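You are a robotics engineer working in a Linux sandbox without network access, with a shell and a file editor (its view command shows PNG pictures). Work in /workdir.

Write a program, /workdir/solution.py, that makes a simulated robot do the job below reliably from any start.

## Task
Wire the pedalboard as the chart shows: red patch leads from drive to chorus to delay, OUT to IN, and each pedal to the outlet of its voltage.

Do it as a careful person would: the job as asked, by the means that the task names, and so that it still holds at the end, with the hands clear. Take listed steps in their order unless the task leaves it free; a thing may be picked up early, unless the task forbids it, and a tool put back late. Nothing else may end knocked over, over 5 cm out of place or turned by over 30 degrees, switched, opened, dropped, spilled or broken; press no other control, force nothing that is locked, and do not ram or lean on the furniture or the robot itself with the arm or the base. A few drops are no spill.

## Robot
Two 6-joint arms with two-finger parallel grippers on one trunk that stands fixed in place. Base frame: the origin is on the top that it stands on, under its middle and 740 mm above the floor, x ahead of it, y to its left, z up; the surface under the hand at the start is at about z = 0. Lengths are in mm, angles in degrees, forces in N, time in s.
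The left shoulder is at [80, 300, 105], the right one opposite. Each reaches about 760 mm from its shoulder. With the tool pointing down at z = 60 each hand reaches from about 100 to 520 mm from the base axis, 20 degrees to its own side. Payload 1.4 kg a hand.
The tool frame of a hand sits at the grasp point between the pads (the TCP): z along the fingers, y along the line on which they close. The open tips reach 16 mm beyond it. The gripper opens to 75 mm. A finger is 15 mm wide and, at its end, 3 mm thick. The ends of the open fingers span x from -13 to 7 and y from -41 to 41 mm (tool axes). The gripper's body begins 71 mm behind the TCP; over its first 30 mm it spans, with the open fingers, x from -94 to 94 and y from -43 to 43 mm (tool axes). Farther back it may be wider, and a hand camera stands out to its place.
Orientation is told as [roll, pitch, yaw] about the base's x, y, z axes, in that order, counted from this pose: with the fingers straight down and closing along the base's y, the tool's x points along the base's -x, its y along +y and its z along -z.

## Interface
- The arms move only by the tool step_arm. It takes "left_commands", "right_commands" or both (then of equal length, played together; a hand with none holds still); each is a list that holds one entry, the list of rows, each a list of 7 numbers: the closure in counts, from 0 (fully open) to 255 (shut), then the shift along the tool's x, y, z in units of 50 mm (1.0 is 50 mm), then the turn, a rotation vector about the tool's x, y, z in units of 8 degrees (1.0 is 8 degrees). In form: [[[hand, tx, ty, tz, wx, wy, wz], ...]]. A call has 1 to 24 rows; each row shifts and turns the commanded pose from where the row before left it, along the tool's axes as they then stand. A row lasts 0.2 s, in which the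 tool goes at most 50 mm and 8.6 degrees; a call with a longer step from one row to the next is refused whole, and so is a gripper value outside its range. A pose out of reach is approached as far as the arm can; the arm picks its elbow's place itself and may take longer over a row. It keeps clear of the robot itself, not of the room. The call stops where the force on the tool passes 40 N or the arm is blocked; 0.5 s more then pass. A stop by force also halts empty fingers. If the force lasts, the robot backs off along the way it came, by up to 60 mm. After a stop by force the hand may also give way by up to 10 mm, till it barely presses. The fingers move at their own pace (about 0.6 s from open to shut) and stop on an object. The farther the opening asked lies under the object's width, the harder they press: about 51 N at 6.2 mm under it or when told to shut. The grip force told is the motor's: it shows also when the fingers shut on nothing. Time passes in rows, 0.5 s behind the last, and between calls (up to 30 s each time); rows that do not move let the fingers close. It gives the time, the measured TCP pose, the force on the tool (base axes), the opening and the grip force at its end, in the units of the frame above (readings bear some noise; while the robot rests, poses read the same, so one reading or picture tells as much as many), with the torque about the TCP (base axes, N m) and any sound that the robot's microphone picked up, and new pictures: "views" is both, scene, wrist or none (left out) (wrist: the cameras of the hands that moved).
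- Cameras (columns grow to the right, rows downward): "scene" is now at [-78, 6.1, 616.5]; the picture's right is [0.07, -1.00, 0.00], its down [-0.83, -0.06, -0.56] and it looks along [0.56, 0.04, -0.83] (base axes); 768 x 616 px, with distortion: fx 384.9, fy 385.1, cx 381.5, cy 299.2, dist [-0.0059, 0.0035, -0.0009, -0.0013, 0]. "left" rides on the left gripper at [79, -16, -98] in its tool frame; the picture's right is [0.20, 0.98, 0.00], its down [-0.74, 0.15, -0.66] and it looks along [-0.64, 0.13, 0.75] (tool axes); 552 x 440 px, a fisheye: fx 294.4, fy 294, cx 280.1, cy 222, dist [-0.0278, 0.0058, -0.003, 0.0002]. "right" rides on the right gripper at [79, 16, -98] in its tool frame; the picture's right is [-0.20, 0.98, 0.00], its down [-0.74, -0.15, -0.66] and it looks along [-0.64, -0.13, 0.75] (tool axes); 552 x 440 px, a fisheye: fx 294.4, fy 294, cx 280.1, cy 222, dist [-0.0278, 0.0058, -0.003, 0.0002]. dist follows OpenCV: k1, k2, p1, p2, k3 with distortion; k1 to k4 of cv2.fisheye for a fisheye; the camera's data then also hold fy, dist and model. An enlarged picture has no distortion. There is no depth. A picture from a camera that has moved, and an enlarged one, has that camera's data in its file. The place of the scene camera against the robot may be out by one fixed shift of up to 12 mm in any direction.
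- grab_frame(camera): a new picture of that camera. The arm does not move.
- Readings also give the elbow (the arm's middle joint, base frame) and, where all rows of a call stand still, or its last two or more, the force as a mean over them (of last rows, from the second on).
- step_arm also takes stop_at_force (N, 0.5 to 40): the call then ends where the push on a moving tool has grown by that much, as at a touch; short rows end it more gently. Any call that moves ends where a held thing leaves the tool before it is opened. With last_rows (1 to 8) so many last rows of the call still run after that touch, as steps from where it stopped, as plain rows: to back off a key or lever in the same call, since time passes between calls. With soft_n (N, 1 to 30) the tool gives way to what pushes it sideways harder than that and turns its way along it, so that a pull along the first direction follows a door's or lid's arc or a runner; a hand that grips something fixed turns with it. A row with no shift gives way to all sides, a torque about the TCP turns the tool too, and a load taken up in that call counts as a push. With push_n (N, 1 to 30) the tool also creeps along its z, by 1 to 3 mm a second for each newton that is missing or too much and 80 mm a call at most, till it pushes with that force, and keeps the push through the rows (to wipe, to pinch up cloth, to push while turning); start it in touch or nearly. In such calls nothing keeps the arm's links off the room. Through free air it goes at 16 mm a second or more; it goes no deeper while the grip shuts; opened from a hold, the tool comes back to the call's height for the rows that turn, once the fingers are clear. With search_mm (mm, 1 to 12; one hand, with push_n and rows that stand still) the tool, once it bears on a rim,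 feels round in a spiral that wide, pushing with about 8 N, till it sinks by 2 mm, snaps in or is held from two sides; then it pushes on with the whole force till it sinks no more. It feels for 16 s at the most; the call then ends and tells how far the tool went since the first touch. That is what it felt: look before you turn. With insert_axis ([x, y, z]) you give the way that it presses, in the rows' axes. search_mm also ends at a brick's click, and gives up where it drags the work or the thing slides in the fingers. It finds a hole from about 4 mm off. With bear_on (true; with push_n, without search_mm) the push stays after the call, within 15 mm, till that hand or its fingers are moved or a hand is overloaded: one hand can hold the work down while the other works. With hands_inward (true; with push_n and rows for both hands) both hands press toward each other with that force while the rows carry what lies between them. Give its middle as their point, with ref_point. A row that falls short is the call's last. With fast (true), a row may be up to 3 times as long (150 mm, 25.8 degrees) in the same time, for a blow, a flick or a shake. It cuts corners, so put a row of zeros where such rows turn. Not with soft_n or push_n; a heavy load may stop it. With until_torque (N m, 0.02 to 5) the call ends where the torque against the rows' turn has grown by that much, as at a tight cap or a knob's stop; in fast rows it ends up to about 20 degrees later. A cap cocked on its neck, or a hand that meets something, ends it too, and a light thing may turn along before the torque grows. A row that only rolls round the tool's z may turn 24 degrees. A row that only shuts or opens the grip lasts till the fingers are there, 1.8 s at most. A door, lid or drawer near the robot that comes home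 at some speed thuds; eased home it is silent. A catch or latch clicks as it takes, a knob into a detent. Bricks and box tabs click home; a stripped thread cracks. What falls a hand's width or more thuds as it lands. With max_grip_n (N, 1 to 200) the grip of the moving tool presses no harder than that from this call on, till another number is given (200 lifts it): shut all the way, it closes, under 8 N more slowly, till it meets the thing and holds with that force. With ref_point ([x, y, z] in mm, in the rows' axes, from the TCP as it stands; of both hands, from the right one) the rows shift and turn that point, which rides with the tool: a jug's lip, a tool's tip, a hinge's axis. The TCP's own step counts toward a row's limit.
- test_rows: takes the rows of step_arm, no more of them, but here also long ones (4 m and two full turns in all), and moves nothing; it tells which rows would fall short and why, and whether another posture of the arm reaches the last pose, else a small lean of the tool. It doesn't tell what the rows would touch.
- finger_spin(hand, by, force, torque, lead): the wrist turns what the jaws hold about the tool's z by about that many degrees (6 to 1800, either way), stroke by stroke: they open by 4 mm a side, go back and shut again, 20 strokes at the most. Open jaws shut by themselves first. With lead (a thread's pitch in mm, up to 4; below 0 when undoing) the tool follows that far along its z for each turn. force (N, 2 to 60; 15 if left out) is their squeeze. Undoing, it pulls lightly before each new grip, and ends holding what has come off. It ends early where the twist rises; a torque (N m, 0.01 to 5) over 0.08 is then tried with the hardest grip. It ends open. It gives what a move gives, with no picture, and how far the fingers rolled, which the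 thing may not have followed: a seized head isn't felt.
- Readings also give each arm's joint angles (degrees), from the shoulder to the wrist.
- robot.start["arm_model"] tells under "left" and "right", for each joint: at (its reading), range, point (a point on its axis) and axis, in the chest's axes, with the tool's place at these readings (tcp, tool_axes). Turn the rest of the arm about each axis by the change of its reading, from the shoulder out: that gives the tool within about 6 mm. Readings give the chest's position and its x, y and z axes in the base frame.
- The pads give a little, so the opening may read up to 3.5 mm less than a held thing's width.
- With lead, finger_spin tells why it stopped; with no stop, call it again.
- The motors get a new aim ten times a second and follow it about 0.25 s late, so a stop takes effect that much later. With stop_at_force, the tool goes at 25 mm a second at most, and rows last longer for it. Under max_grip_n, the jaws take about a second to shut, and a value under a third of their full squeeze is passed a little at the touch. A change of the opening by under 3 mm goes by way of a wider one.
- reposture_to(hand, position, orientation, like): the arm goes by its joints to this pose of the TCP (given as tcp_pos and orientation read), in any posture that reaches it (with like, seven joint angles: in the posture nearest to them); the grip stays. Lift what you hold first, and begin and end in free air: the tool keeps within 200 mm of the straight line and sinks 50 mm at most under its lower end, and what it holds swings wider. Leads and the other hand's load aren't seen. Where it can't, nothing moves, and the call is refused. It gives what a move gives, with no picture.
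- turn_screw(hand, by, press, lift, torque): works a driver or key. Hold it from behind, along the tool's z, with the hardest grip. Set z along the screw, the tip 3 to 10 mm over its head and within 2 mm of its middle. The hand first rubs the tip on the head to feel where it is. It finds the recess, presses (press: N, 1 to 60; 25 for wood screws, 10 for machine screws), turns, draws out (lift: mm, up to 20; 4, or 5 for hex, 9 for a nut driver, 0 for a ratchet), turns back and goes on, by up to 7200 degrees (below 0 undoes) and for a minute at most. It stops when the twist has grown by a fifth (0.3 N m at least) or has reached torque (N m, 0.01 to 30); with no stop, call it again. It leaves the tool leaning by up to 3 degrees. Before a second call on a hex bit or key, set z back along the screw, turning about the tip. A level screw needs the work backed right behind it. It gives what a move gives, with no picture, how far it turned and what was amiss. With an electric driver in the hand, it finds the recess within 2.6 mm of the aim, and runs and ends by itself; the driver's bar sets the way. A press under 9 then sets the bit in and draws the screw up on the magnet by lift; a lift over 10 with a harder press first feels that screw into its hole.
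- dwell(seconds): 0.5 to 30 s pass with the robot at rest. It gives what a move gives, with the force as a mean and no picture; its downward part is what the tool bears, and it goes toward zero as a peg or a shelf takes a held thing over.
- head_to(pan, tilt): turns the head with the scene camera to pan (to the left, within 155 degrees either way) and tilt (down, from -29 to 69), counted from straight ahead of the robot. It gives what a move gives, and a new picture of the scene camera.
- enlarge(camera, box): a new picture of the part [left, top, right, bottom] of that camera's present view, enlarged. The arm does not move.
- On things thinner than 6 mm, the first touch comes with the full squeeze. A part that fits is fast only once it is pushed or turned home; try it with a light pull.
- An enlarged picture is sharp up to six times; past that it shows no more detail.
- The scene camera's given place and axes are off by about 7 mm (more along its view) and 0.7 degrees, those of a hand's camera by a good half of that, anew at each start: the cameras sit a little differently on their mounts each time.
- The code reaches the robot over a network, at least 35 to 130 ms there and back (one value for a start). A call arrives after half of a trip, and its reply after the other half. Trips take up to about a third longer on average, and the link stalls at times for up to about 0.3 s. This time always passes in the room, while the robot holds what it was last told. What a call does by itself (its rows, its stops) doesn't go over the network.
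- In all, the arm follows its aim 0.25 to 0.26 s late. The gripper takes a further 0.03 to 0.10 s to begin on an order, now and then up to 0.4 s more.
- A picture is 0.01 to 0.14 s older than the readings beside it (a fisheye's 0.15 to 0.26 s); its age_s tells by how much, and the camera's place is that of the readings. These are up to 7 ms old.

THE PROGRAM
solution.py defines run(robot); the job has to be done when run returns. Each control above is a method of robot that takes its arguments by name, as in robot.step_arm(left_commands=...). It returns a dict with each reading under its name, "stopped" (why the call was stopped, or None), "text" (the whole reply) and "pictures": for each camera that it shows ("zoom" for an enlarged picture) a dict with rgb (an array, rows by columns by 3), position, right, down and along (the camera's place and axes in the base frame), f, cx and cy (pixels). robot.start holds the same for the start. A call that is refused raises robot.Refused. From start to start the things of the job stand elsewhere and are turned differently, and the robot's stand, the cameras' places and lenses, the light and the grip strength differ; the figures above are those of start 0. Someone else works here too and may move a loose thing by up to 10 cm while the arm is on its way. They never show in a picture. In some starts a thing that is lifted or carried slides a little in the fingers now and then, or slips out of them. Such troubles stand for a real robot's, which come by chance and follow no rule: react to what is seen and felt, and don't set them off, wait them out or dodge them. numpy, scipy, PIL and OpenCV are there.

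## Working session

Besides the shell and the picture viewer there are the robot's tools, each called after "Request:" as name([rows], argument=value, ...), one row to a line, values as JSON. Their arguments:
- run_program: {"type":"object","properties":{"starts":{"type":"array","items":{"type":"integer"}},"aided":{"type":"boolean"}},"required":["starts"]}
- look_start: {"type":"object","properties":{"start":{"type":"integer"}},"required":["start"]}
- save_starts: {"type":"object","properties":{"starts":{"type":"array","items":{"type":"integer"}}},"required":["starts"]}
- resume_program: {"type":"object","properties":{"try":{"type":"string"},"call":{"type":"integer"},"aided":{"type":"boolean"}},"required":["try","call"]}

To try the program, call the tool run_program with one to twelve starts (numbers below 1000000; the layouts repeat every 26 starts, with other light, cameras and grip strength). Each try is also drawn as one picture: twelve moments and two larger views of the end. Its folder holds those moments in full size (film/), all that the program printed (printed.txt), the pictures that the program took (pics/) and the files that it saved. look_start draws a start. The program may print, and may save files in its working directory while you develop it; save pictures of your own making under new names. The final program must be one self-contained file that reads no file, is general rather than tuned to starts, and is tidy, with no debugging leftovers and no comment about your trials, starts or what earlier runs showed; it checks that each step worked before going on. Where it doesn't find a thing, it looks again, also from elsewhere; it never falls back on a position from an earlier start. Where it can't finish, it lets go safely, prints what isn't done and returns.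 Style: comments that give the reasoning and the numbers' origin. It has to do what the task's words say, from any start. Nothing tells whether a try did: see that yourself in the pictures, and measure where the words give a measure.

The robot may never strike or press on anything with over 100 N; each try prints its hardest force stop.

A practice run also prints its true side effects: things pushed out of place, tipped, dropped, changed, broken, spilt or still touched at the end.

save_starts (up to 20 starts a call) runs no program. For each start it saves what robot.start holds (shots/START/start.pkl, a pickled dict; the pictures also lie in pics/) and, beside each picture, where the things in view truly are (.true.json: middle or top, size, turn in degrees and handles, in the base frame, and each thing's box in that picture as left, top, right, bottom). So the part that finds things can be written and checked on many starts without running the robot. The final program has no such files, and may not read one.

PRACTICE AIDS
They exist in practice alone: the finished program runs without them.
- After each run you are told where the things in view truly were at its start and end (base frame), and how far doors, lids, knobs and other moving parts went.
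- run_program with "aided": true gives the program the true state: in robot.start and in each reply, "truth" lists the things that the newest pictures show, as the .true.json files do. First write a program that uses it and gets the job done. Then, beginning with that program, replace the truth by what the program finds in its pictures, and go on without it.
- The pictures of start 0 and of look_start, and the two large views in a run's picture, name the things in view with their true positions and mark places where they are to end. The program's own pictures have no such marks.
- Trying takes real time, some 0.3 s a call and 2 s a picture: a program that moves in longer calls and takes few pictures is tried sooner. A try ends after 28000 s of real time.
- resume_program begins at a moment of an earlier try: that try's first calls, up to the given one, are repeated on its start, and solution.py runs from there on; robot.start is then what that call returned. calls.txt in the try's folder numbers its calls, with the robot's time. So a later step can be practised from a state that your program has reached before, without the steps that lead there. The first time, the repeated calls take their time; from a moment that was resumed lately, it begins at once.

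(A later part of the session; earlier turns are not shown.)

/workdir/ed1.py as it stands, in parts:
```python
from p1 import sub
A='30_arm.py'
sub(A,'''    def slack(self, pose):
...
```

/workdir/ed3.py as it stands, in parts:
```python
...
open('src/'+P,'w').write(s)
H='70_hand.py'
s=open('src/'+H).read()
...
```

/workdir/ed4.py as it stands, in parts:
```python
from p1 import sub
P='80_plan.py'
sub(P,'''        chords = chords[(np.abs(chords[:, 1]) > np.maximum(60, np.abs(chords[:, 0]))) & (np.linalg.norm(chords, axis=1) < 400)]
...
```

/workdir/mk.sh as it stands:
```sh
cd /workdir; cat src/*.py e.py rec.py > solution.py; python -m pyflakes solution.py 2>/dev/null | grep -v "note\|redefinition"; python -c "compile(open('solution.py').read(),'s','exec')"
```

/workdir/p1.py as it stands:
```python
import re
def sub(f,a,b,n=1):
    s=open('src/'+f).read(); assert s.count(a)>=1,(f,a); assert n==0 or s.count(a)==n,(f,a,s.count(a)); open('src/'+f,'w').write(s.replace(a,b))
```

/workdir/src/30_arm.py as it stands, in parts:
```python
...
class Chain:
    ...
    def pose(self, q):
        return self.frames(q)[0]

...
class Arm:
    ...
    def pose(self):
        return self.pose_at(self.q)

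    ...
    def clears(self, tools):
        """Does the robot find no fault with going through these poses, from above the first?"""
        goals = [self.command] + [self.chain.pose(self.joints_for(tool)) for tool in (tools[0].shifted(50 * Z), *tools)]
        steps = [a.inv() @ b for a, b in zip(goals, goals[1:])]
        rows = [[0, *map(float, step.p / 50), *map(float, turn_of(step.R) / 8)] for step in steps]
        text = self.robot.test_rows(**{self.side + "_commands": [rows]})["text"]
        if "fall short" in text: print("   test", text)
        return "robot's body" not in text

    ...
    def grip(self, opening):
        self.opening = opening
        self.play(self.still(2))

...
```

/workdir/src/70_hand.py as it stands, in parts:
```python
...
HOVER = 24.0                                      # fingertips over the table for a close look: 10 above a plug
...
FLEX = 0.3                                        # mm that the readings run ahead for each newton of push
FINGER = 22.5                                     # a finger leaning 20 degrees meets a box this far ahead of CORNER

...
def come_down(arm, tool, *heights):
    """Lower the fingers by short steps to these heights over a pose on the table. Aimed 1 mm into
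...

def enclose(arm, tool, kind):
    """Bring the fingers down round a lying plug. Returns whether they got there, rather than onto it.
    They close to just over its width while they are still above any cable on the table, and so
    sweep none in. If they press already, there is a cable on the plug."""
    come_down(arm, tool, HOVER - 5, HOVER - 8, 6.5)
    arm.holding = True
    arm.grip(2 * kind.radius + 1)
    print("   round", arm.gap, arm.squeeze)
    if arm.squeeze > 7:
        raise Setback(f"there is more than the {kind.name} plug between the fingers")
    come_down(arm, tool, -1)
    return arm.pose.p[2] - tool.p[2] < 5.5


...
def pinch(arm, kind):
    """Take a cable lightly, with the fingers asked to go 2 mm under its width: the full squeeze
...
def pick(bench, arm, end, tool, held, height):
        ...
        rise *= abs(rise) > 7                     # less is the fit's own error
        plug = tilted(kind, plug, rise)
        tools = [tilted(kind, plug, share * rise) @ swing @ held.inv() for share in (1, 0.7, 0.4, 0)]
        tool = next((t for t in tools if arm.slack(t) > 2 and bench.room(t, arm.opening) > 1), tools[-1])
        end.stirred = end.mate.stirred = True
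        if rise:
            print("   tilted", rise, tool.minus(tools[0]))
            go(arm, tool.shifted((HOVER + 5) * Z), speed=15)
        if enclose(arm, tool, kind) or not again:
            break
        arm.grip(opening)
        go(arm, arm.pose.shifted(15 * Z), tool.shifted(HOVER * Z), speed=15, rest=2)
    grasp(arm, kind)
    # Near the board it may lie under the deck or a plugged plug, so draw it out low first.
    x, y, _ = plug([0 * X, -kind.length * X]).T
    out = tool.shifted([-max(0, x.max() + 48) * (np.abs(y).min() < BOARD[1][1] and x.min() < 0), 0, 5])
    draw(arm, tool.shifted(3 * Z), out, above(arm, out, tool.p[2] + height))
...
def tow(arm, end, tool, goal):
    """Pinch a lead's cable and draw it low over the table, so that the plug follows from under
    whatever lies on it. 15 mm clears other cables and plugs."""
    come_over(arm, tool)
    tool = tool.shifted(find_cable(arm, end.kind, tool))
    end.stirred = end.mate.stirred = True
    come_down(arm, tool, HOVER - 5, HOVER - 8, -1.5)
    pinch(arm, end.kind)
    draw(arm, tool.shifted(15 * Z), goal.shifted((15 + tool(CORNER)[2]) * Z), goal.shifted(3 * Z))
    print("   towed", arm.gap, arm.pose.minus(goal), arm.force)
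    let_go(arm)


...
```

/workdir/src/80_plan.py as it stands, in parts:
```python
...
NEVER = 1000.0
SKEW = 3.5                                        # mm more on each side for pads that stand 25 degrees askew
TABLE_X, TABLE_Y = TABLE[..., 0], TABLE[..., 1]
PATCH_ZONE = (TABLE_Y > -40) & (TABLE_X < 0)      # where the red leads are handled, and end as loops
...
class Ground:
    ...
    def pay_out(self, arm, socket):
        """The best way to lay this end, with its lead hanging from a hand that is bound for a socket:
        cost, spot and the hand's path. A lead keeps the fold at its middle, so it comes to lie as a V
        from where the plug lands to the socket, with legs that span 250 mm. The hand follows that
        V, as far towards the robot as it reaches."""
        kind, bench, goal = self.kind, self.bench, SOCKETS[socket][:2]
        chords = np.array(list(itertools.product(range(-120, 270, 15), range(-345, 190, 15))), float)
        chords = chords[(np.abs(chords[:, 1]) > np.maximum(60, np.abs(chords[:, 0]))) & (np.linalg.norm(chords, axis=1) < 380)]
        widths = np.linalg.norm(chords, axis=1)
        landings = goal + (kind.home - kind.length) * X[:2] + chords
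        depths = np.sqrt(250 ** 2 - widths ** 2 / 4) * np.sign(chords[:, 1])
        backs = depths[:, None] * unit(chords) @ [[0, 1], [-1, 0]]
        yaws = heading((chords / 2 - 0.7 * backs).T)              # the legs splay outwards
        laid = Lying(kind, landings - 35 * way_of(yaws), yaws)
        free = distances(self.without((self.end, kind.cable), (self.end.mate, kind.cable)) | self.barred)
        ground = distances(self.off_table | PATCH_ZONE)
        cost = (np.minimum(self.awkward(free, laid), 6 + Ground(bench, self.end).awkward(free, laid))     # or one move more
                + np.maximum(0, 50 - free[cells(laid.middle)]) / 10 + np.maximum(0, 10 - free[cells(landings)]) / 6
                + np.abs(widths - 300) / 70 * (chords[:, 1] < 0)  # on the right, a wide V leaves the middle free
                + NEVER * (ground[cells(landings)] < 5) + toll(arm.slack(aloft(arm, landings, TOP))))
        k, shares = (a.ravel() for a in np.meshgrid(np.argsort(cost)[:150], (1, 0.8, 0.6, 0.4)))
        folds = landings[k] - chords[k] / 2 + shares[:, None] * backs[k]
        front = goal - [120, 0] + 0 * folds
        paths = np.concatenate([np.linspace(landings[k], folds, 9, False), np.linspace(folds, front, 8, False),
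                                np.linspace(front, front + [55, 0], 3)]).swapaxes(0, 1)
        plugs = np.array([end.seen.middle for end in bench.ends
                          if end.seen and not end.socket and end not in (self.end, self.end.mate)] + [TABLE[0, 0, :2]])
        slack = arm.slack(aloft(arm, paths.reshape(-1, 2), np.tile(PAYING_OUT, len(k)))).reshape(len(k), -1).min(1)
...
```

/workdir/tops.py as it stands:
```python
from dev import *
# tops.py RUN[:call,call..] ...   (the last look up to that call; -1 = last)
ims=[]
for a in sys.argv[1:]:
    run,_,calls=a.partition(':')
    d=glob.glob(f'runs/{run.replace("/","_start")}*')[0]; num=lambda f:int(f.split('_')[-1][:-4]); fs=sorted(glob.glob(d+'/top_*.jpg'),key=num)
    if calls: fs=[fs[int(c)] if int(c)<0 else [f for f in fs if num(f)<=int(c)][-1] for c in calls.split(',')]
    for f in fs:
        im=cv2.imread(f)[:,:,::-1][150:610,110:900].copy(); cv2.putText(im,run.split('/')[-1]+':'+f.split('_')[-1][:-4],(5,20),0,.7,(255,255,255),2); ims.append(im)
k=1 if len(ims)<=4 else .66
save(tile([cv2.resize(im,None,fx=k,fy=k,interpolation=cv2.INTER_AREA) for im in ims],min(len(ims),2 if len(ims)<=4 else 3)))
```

View /workdir/v/a.png

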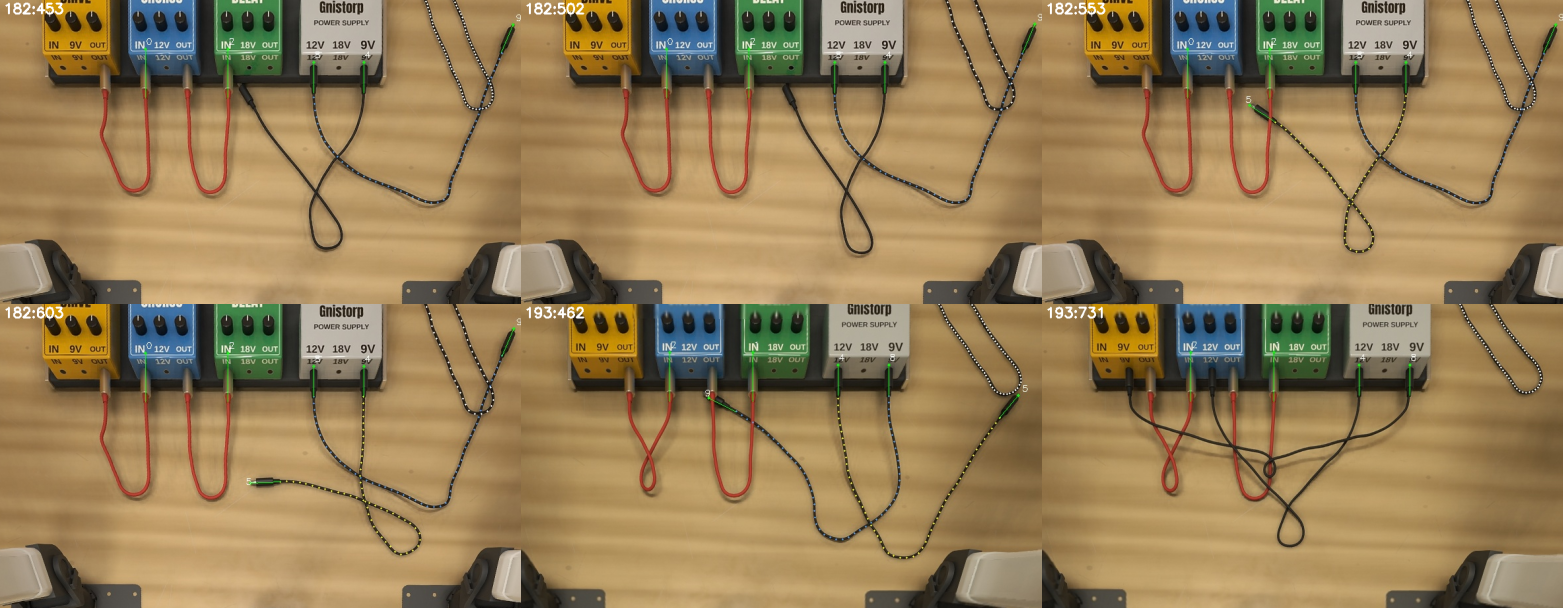

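```bash
cd /workdir && cat po.py && ONLY=relay python po.py 033
```

```text
from dev import *
ims=[]
only=os.environ.get('ONLY')
for d in sorted(sum([glob.glob(f'runs/{r}*') for r in sys.argv[1:]],[])):
    nts=pickle.load(open(d+'/notes.pkl','rb'))
    for i,(w,n,k) in enumerate(nts):
        if w=='move' and k['path'] is not None:
            nxt=[(m,kk) for ww,m,kk in nts[i:] if ww=='look']
            if not nxt: continue
            m,kk=nxt[0]; mid,yaw=k['spot']
            relay=mid[1]>-260 and mid[0]<0
            if only and relay!=(only=='relay'): continue
            c=[(np.linalg.norm(e[0][0]-mid),e[0]) for e,s in list(zip(kk['ends'],kk['sockets']))[4:] if e[0] and not s]
            best=min(c,key=lambda t:t[0])[1] if c else None
            print(d[5:],n,mid,yaw,best and ((best[0]-mid).round(),round((best[1]-yaw+180)%360-180)))
            im=cv2.imread(f'{d}/top_{m:03d}.jpg')[:,:,::-1].copy()
            P=lambda p:(int(im.shape[1]-1-cells(p)[1]),int(im.shape[0]-1-cells(p)[0]))
            for p in k['path']: cv2.circle(im,P(p),3,(255,0,0),-1)
            L=Lying(BARREL,mid,yaw); cv2.line(im,P(L.at(0.)),P(L.at(46.)),(0,0,255),3)
            im=im[150:610,380:960].copy(); cv2.putText(im,d.split('start')[1]+':'+str(n),(5,20),0,.7,(255,255,255),2)
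            ims.append(cv2.resize(im,None,fx=.55,fy=.55,interpolation=cv2.INTER_AREA))
save(tile(ims[-20:],5))
033_start182 123 [-81.82 -94.59] 28.302102589293582 (array([ 292., -187.]), -8)
033_start182 453 [ -82.26 -108.74] 26.725737288154676 (array([ 294., -173.]), -6)
033_start182 502 [-107.04  -86.39] 41.92661543457095 (array([66., 83.]), 15)
033_start184 113 [-81.3  -80.51] 30.020672144672773 (array([-5., 41.]), 89)
033_start184 142 [-81.3  -80.51] 30.020672144672773 (array([-5., 41.]), 89)
033_start184 205 [-81.3  -80.51] 30.020672144672773 (array([  96., -269.]), -34)
033_start185 140 [-81.3  -80.51] 30.020672144672773 (array([ 6., -5.]), 14)
033_start188 121 [-81.82 -94.59] 28.302102589293582 (array([-1., 10.]), 22)
033_start192 117 [-81.82 -94.59] 28.302102589293582 (array([-3., 11.]), 28)
033_start193 125 [-94.71 -98.01] 34.87946854493989 (array([  68., -310.]), -74)
033_start193 477 [-94.71 -98.01] 34.87946854493989 (array([13., 19.]), 9)
033_start197 117 [-94.71 -98.01] 34.87946854493989 (array([75., 72.]), 17)
```

View /workdir/v/a.png

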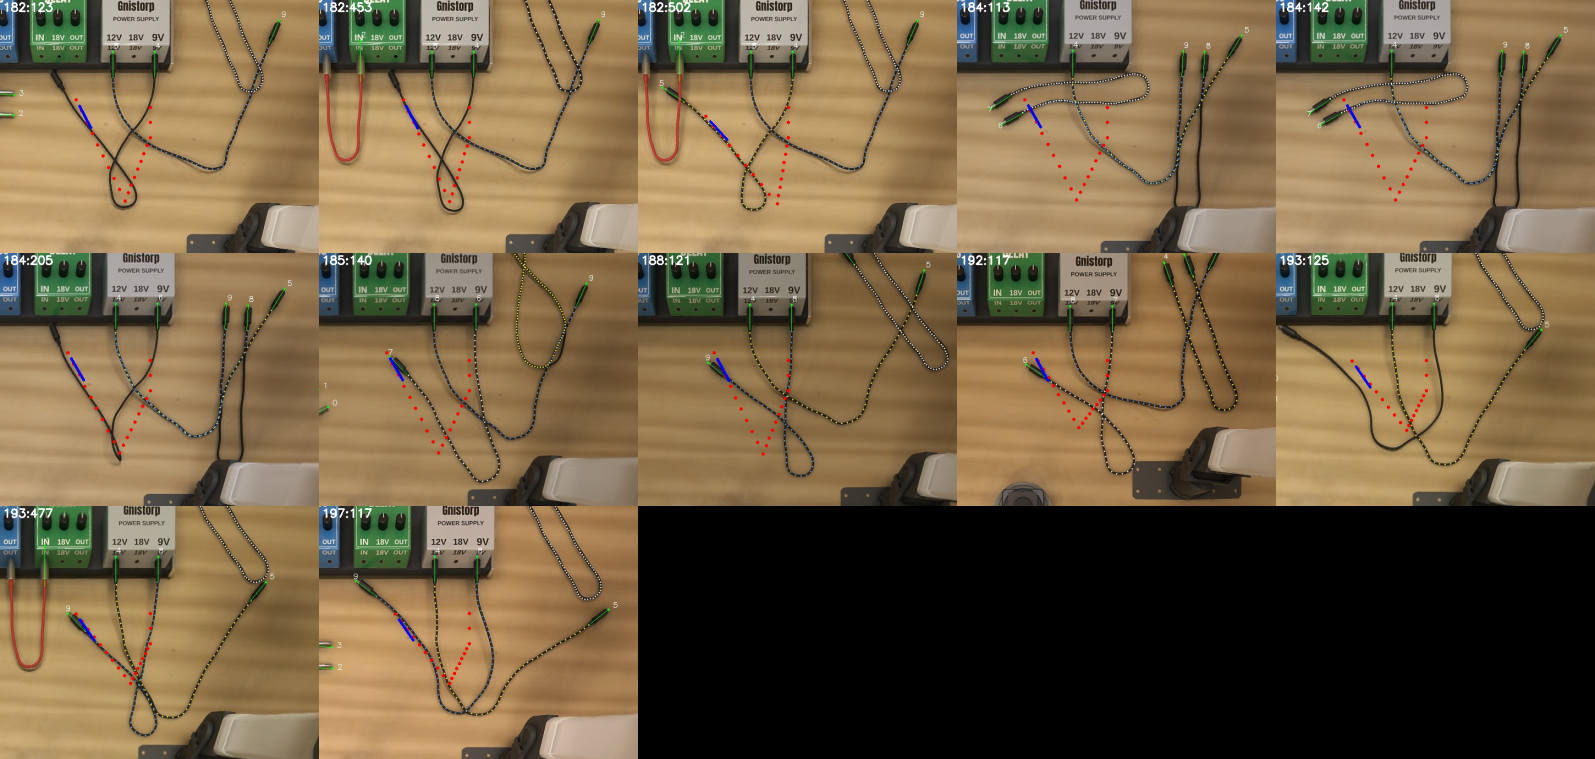

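```bash
cd /workdir && ONLY=park python po.py 033 032
```

```text
032_start186 712 [  35. -460.] 20.0 (array([22., 44.]), -57)
032_start190 49 [  95. -445.] 20.0 (array([163.,  42.]), -35)
032_start190 630 [ -85. -265.] -20.0 (array([153., -54.]), -15)
033_start182 57 [  68.74 -438.41] -30.1655265007788 (array([3., 1.]), 7)
033_start182 788 [  80.34 -422.42] -15.89114448167018 (array([ 3., 12.]), 2)
033_start183 53 [  51.63 -397.7 ] -22.337568996243444 (array([ 3., 10.]), -8)
033_start183 118 [  22.61 -467.52] -26.248503129805087 (array([1., 7.]), -13)
033_start183 564 [  37.9  -445.94] -27.304902368178166 (array([-2., 19.]), -10)
033_start184 53 [  40.78 -450.3 ] -36.25703769369807 (array([6., 5.]), 4)
033_start184 550 [  37.07 -468.66] -24.19114061464532 (array([33., -9.]), 2)
033_start184 762 [  51.63 -433.7 ] -22.337568996243444 (array([7., 9.]), -7)
033_start185 72 [  53.28 -424.24] -28.619311998138862 (array([2., 8.]), 4)
033_start185 557 [  52.41 -446.92] -25.516210867344164 (array([23., 26.]), -11)
033_start187 49 [  80.96 -399.47] -19.241022915844624 (array([-62.,  71.]), 30)
033_start187 116 [  65.6  -457.55] -17.370616236714675 (array([-45., 131.]), 28)
033_start187 157 [  65.6  -457.55] -17.370616236714675 (array([12., -4.]), -36)
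033_start187 221 [  94.08 -384.61] -3.9118958694133754 (array([ -8., -21.]), 18)
033_start188 53 [  85.33 -465.92] -34.99984900825367 (array([-8., 13.]), 18)
033_start188 647 [  80.34 -422.42] -15.89114448167018 (array([-6., 13.]), 4)
033_start192 52 [ 125.98 -414.39] -19.379137382678564 (array([-5.,  8.]), -7)
033_start192 567 [ 124.17 -398.51] -5.724384296666177 (array([-9., 17.]), -4)
033_start193 53 [ -59.88 -415.41] -46.97493401088207 (array([34.,  7.]), 7)
033_start193 708 [  23.47 -444.88] -29.28159555363166 (array([189., 196.]), 61)
033_start193 832 [  23.47 -444.88] -29.28159555363166 (array([18., 16.]), -1)
033_start197 53 [-100.57 -411.98] -56.00534365931378 (array([ 30., -39.]), -1)
033_start197 535 [  51.63 -433.7 ] -22.337568996243444 (array([14., 14.]), -3)
033_start201 53 [  66.26 -398.64] -20.688132852157036 (array([ 7., 20.]), -11)
033_start201 122 [ 109.54 -446.86] -10.105036365038053 (array([-7., 14.]), -19)
033_start201 589 [ 124.02 -385.72] -2.0977871846639666 (array([-4., 12.]), -21)
```

View /workdir/v/a.png

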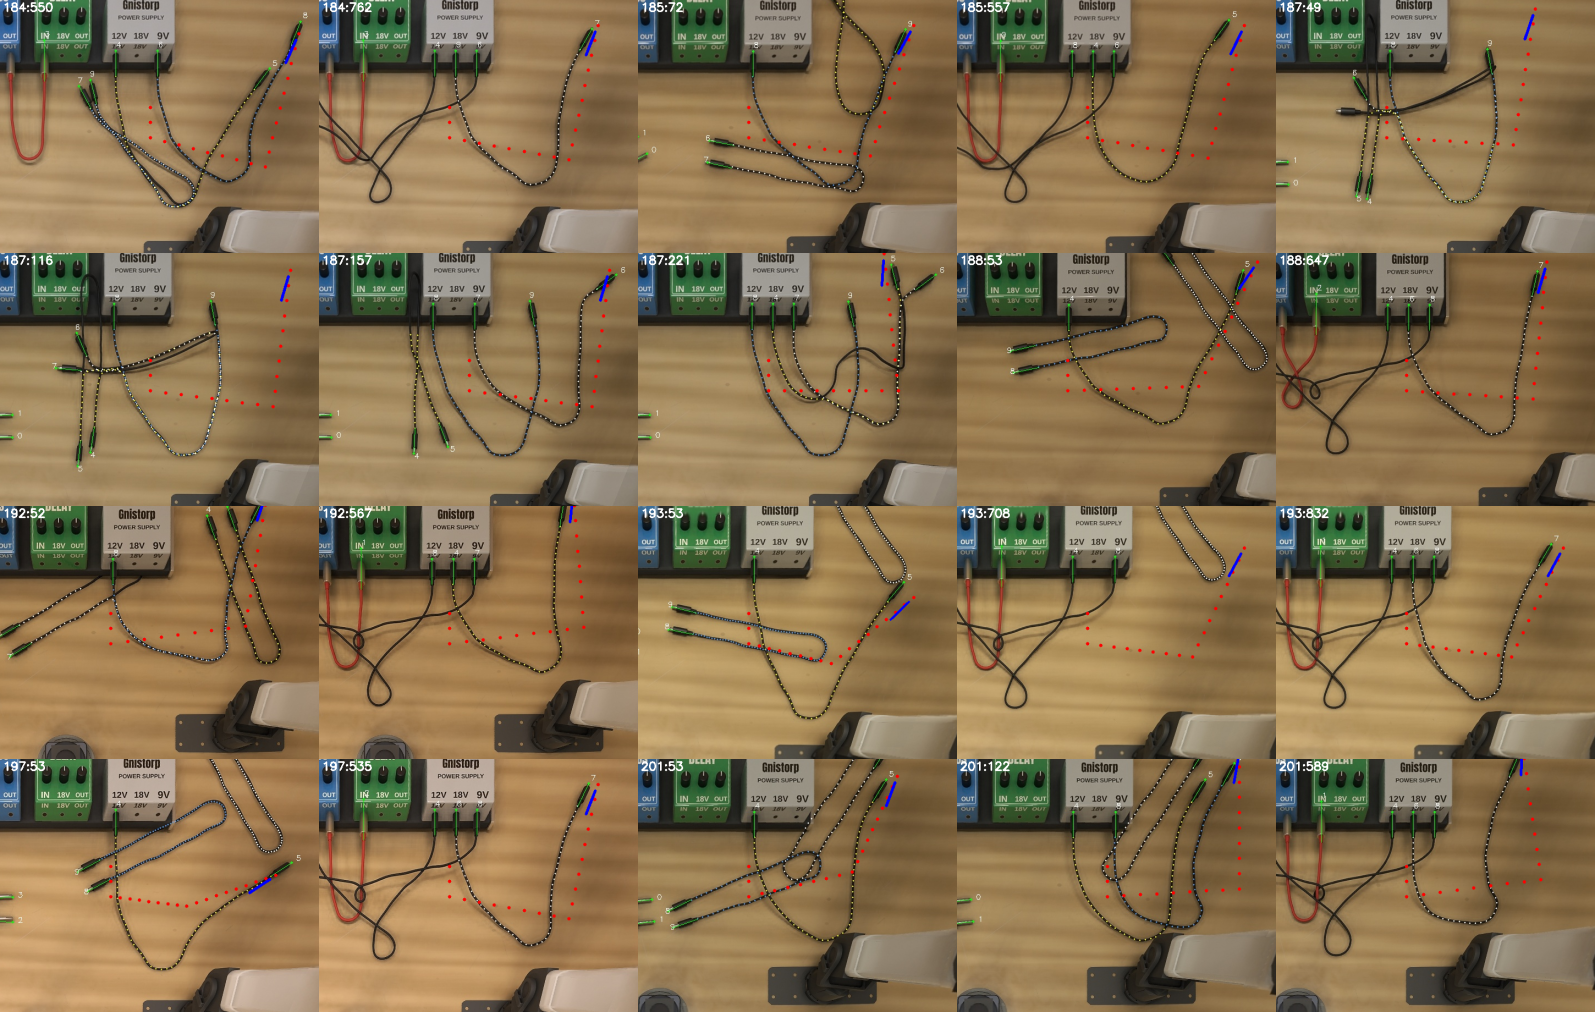

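```bash
cd /workdir && grep -n -A22 "STEP loop" runs/033_start192/out.txt | cut -c1-420 | head -50; sed -n 695,703p runs/033_start192/calls.txt | cut -c1-250; python tops.py 033/192:691,712,-1 033/201:709
```

```text
317:[691 695s] STEP loop 0 left cost 1.562405552701062 [array([-186.,  -33.,    0.]), array([-136.,  -93.,    0.])]
318-[693 703s]    cable at (np.float64(1.016790651124142), array([-0.8, -3.1, -0. ]))
319-[694 704s]    down 19.0 [ 1.2 -2.3  1.5 -0.4  0.1  0.1] [-2.6  5.6 -1.4]
320-[695 705s]    down 16.0 [-0.2  0.1  0.3 -0.  -0.  -0. ] [ 0.8 -0.9  1.9]
321-[696 706s]    down -1.5 [ 0.   0.7  4.9  0.1 -0.1  0.1] [0.1 0.6 5.4]
322-[697 707s]    pinch 1.8 50.9
323-[699 709s] SETBACK the left arm was stopped (stopped in row 1 (left hand): the held thing left the tool; the commanded pose is now the measured one)
324-[707 715s] look base [-332.6  -64.4] 0.5 [None, None, None, None, None, None, None, None, None, None] mates 0-1:13 2-3:14 4-5:14 6-7:14 8-9:13
325-[708 715s]    depth ('drive', 2) 0.36 [ 0.1 -1.4  1.4  0.  -2.1 -0.6]
326-[708 715s]    depth ('drive', 1) 0.4 [ 0.  -0.2 -0.5  0.   0.5  0.6]
327-[709 715s]    depth ('chorus', 2) 0.29 [-0.8 -0.2 -0.3  0.   0.2  0.1]
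328-[709 715s]    depth ('chorus', 0) 0.29 [-0.7 -0.   0.2  0.  -0.2 -0. ]
329-[709 715s]    depth ('chorus', 1) 0.41 [ 0.2 -0.4  0.   0.  -0.3 -0.4]
330-[710 715s]    depth ('delay', 0) 0.33 [-0.6  1.2  0.9  0.  -1.1  1.4]
331-[710 715s]    depth ('delay', 1) 0.41 [-0.1 -0.1 -0.4  0.   0.7  0.3]
332-[711 715s]    depth ('supply', 1) 0.47 [-0.3 -0.1 -0.1  0.   0.1 -0.3]
333-[711 715s]    depth ('supply', 2) 0.47 [-0.2  0.1 -0.2  0.   0.4 -0.1]
334-[711 715s]    depth ('supply', 0) 0.48 [-0.4 -0.2  0.1  0.  -0.3 -0.5]
335-[711 715s]    nearest 1.0489228832894923
336:[712 715s] STEP loop 0 right cost 3.6346933113652304 [array([-185., -143.,    0.]), array([-135., -203.,    0.])]
337-[714 722s]    cable at (np.float64(1.0179589825723905), array([-1.7,  1.7,  0. ]))
338-[715 723s]    down 19.0 [ 1.1  0.1  1.2  0.1 -0.1 -0.2] [ 1.3 -0.2  2.6]
339-[716 724s]    down 16.0 [ 0.1  1.6 -1.   0.1  0.1 -0.1] [0.5 0.2 2.8]
340-[717 726s]    down -1.5 [-1.5 -3.   0.  -0.6  0.3  0.4] [0.3 0.2 4.2]
341-[718 727s]    pinch 1.8 50.5
342-[724 732s]    drawn [4.8 1.1]
343-[724 732s]    towed 1.8 [ 1.4  2.7  3.7  0.6  0.  -0.3] [-1.1  2.   2. ]
344-[731 737s] look base [-332.6  -64.4] 0.5 [None, None, None, None, None, None, None, None, None, None] mates 0-1:13 2-3:14 4-5:14 6-7:14 8-9:13
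345-[732 737s]    depth ('drive', 2) 0.35 [ 0.1 -1.2  0.9  0.  -1.6 -0.4]
346-[732 737s]    depth ('drive', 1) 0.4 [ 0.1 -0.3 -0.3  0.   0.1  0.6]
347-[733 737s]    depth ('chorus', 2) 0.29 [-0.8 -0.2 -0.1  0.   0.1  0.2]
348-[733 737s]    depth ('chorus', 0) 0.29 [-0.9 -0.1 -0.1  0.   0.1 -0.1]
349-[733 737s]    depth ('chorus', 1) 0.4 [ 0.3 -0.5 -0.1  0.  -0.3 -0.5]
350-[734 737s]    depth ('delay', 0) 0.33 [-0.6  1.2  0.9  0.  -1.   1.4]
351-[734 737s]    depth ('delay', 1) 0.41 [-0.3 -0.2 -0.1  0.   0.5  0.8]
352-[735 737s]    depth ('supply', 1) 0.48 [-0.4 -0.1 -0.   0.   0.3 -0.4]
353-[735 737s]    depth ('supply', 2) 0.46 [-0.2  0.1 -0.2  0.   0.2 -0.1]
354-[735 737s]    depth ('supply', 0) 0.48 [-0.4 -0.3  0.1  0.  -0.1 -0.5]
355-[735 737s]    nearest 17.65225020383545
356-[735 737s] DONE
695 704.6 s step_arm
696 705.7 s step_arm
697 706.9 s step_arm
698 707.7 s step_arm
699 708.9 s step_arm
700 710.1 s step_arm
701 711.4 s step_arm
702 714.2 s step_arm
703 715.0 s reposture_to
```

View /workdir/v/a.png

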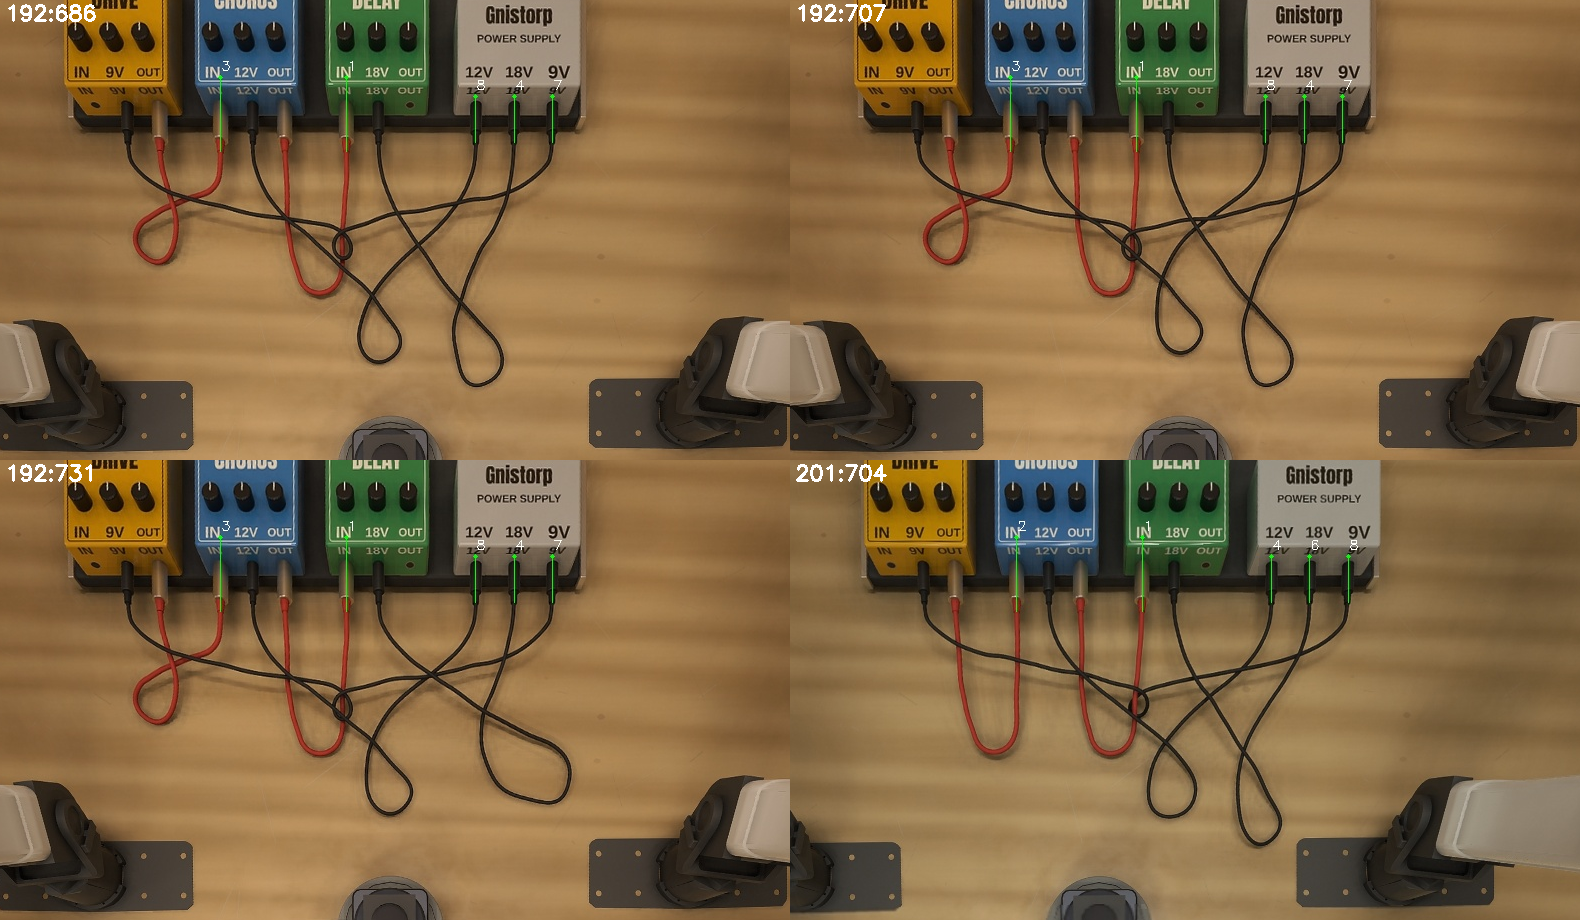

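```bash
cd /workdir && grep -h "other arm" runs/03[23]*/out.txt | cut -c1-300 | head -3; cat > /tmp/f1.py <<'EOF'
from p1 import sub
sub('70_hand.py','''def enclose(arm, tool, kind):
    """Bring the fingers down round a lying plug. Returns whether they got there, rather than onto it.
    They close to just over its width while they are still above any cable on the table, and so
    sweep none in. If they press already, there is a cable on the plug."""
    come_down(arm, tool, HOVER - 5, HOVER - 8, 6.5)
    arm.holding = True
    arm.grip(2 * kind.radius + 1)
''','''def enclose(arm, tool, kind, askew):
    """Bring the fingers down round a lying plug. Returns whether they got there, rather than onto it.
    They close to just over its width while they are still above any cable on the table, and so
    sweep none in. If they press already, there is a cable on the plug."""
    come_down(arm, tool, HOVER - 5, HOVER - 8, 6.5)
    arm.holding = True
    arm.grip(2 * kind.radius + 1 + (2 * SKEW + 2) * askew)
''')
sub('70_hand.py','''        if enclose(arm, tool, kind) or not again:''','''        if enclose(arm, tool, kind, abs(swing.R[1, 0]) > 0.1) or not again:''')
sub('80_plan.py','''SKEW = 3.5                                        # mm more on each side for pads that stand 25 degrees askew
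''','')
sub('70_hand.py','''FINGER = 22.5 ''','''SKEW = 3.5                                        # mm more on each side for pads that stand 25 degrees askew
FINGER = 22.5 ''')
sub('70_hand.py','''    come_down(arm, tool, HOVER - 5, HOVER - 8, -1.5)
    pinch(arm, end.kind)
''','''    come_down(arm, tool, HOVER - 5, HOVER - 8)
    for height in (-2, -5, -8):                   # till the table holds it back; far from the board the model errs by 5 mm
        come_down(arm, tool, height)
        if arm.pose.p[2] > tool.p[2] + height + 2.5:
            break
    pinch(arm, end.kind)
''')
sub('80_plan.py','''                + np.abs(widths - 300) / 70 * (chords[:, 1] < 0)  # on the right, a wide V leaves the middle free
''','''                + np.where(chords[:, 1] < 0, np.abs(widths - 300) / 70, 9)
''')
sub('80_plan.py','''        V, as far towards the robot as it reaches."""''','''        V, as far towards the robot as it reaches. A wide V to the right leaves the middle free; to
        the left there is room only for a narrow one, which can shove the plug against the board."""''')
sub('30_arm.py','''        return "robot's body" not in text''','''        return "robot's body" not in text and "other arm" not in text''')
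EOF
PYTHONPATH=. python /tmp/f1.py && sh mk.sh
```

```text
[182 222s]    test right hand would fall short: row 2 (row 2: the arm would meet the other arm; short by 4.0 mm and 0.0 degrees; another posture of the arm reaches the last pose)
[186 233s]    short: ['right hand out of reach, approached as far as the arm can: row 1 (row 1: the arm would meet the other arm; short by 12.0 mm and 1.0 degrees)']
```

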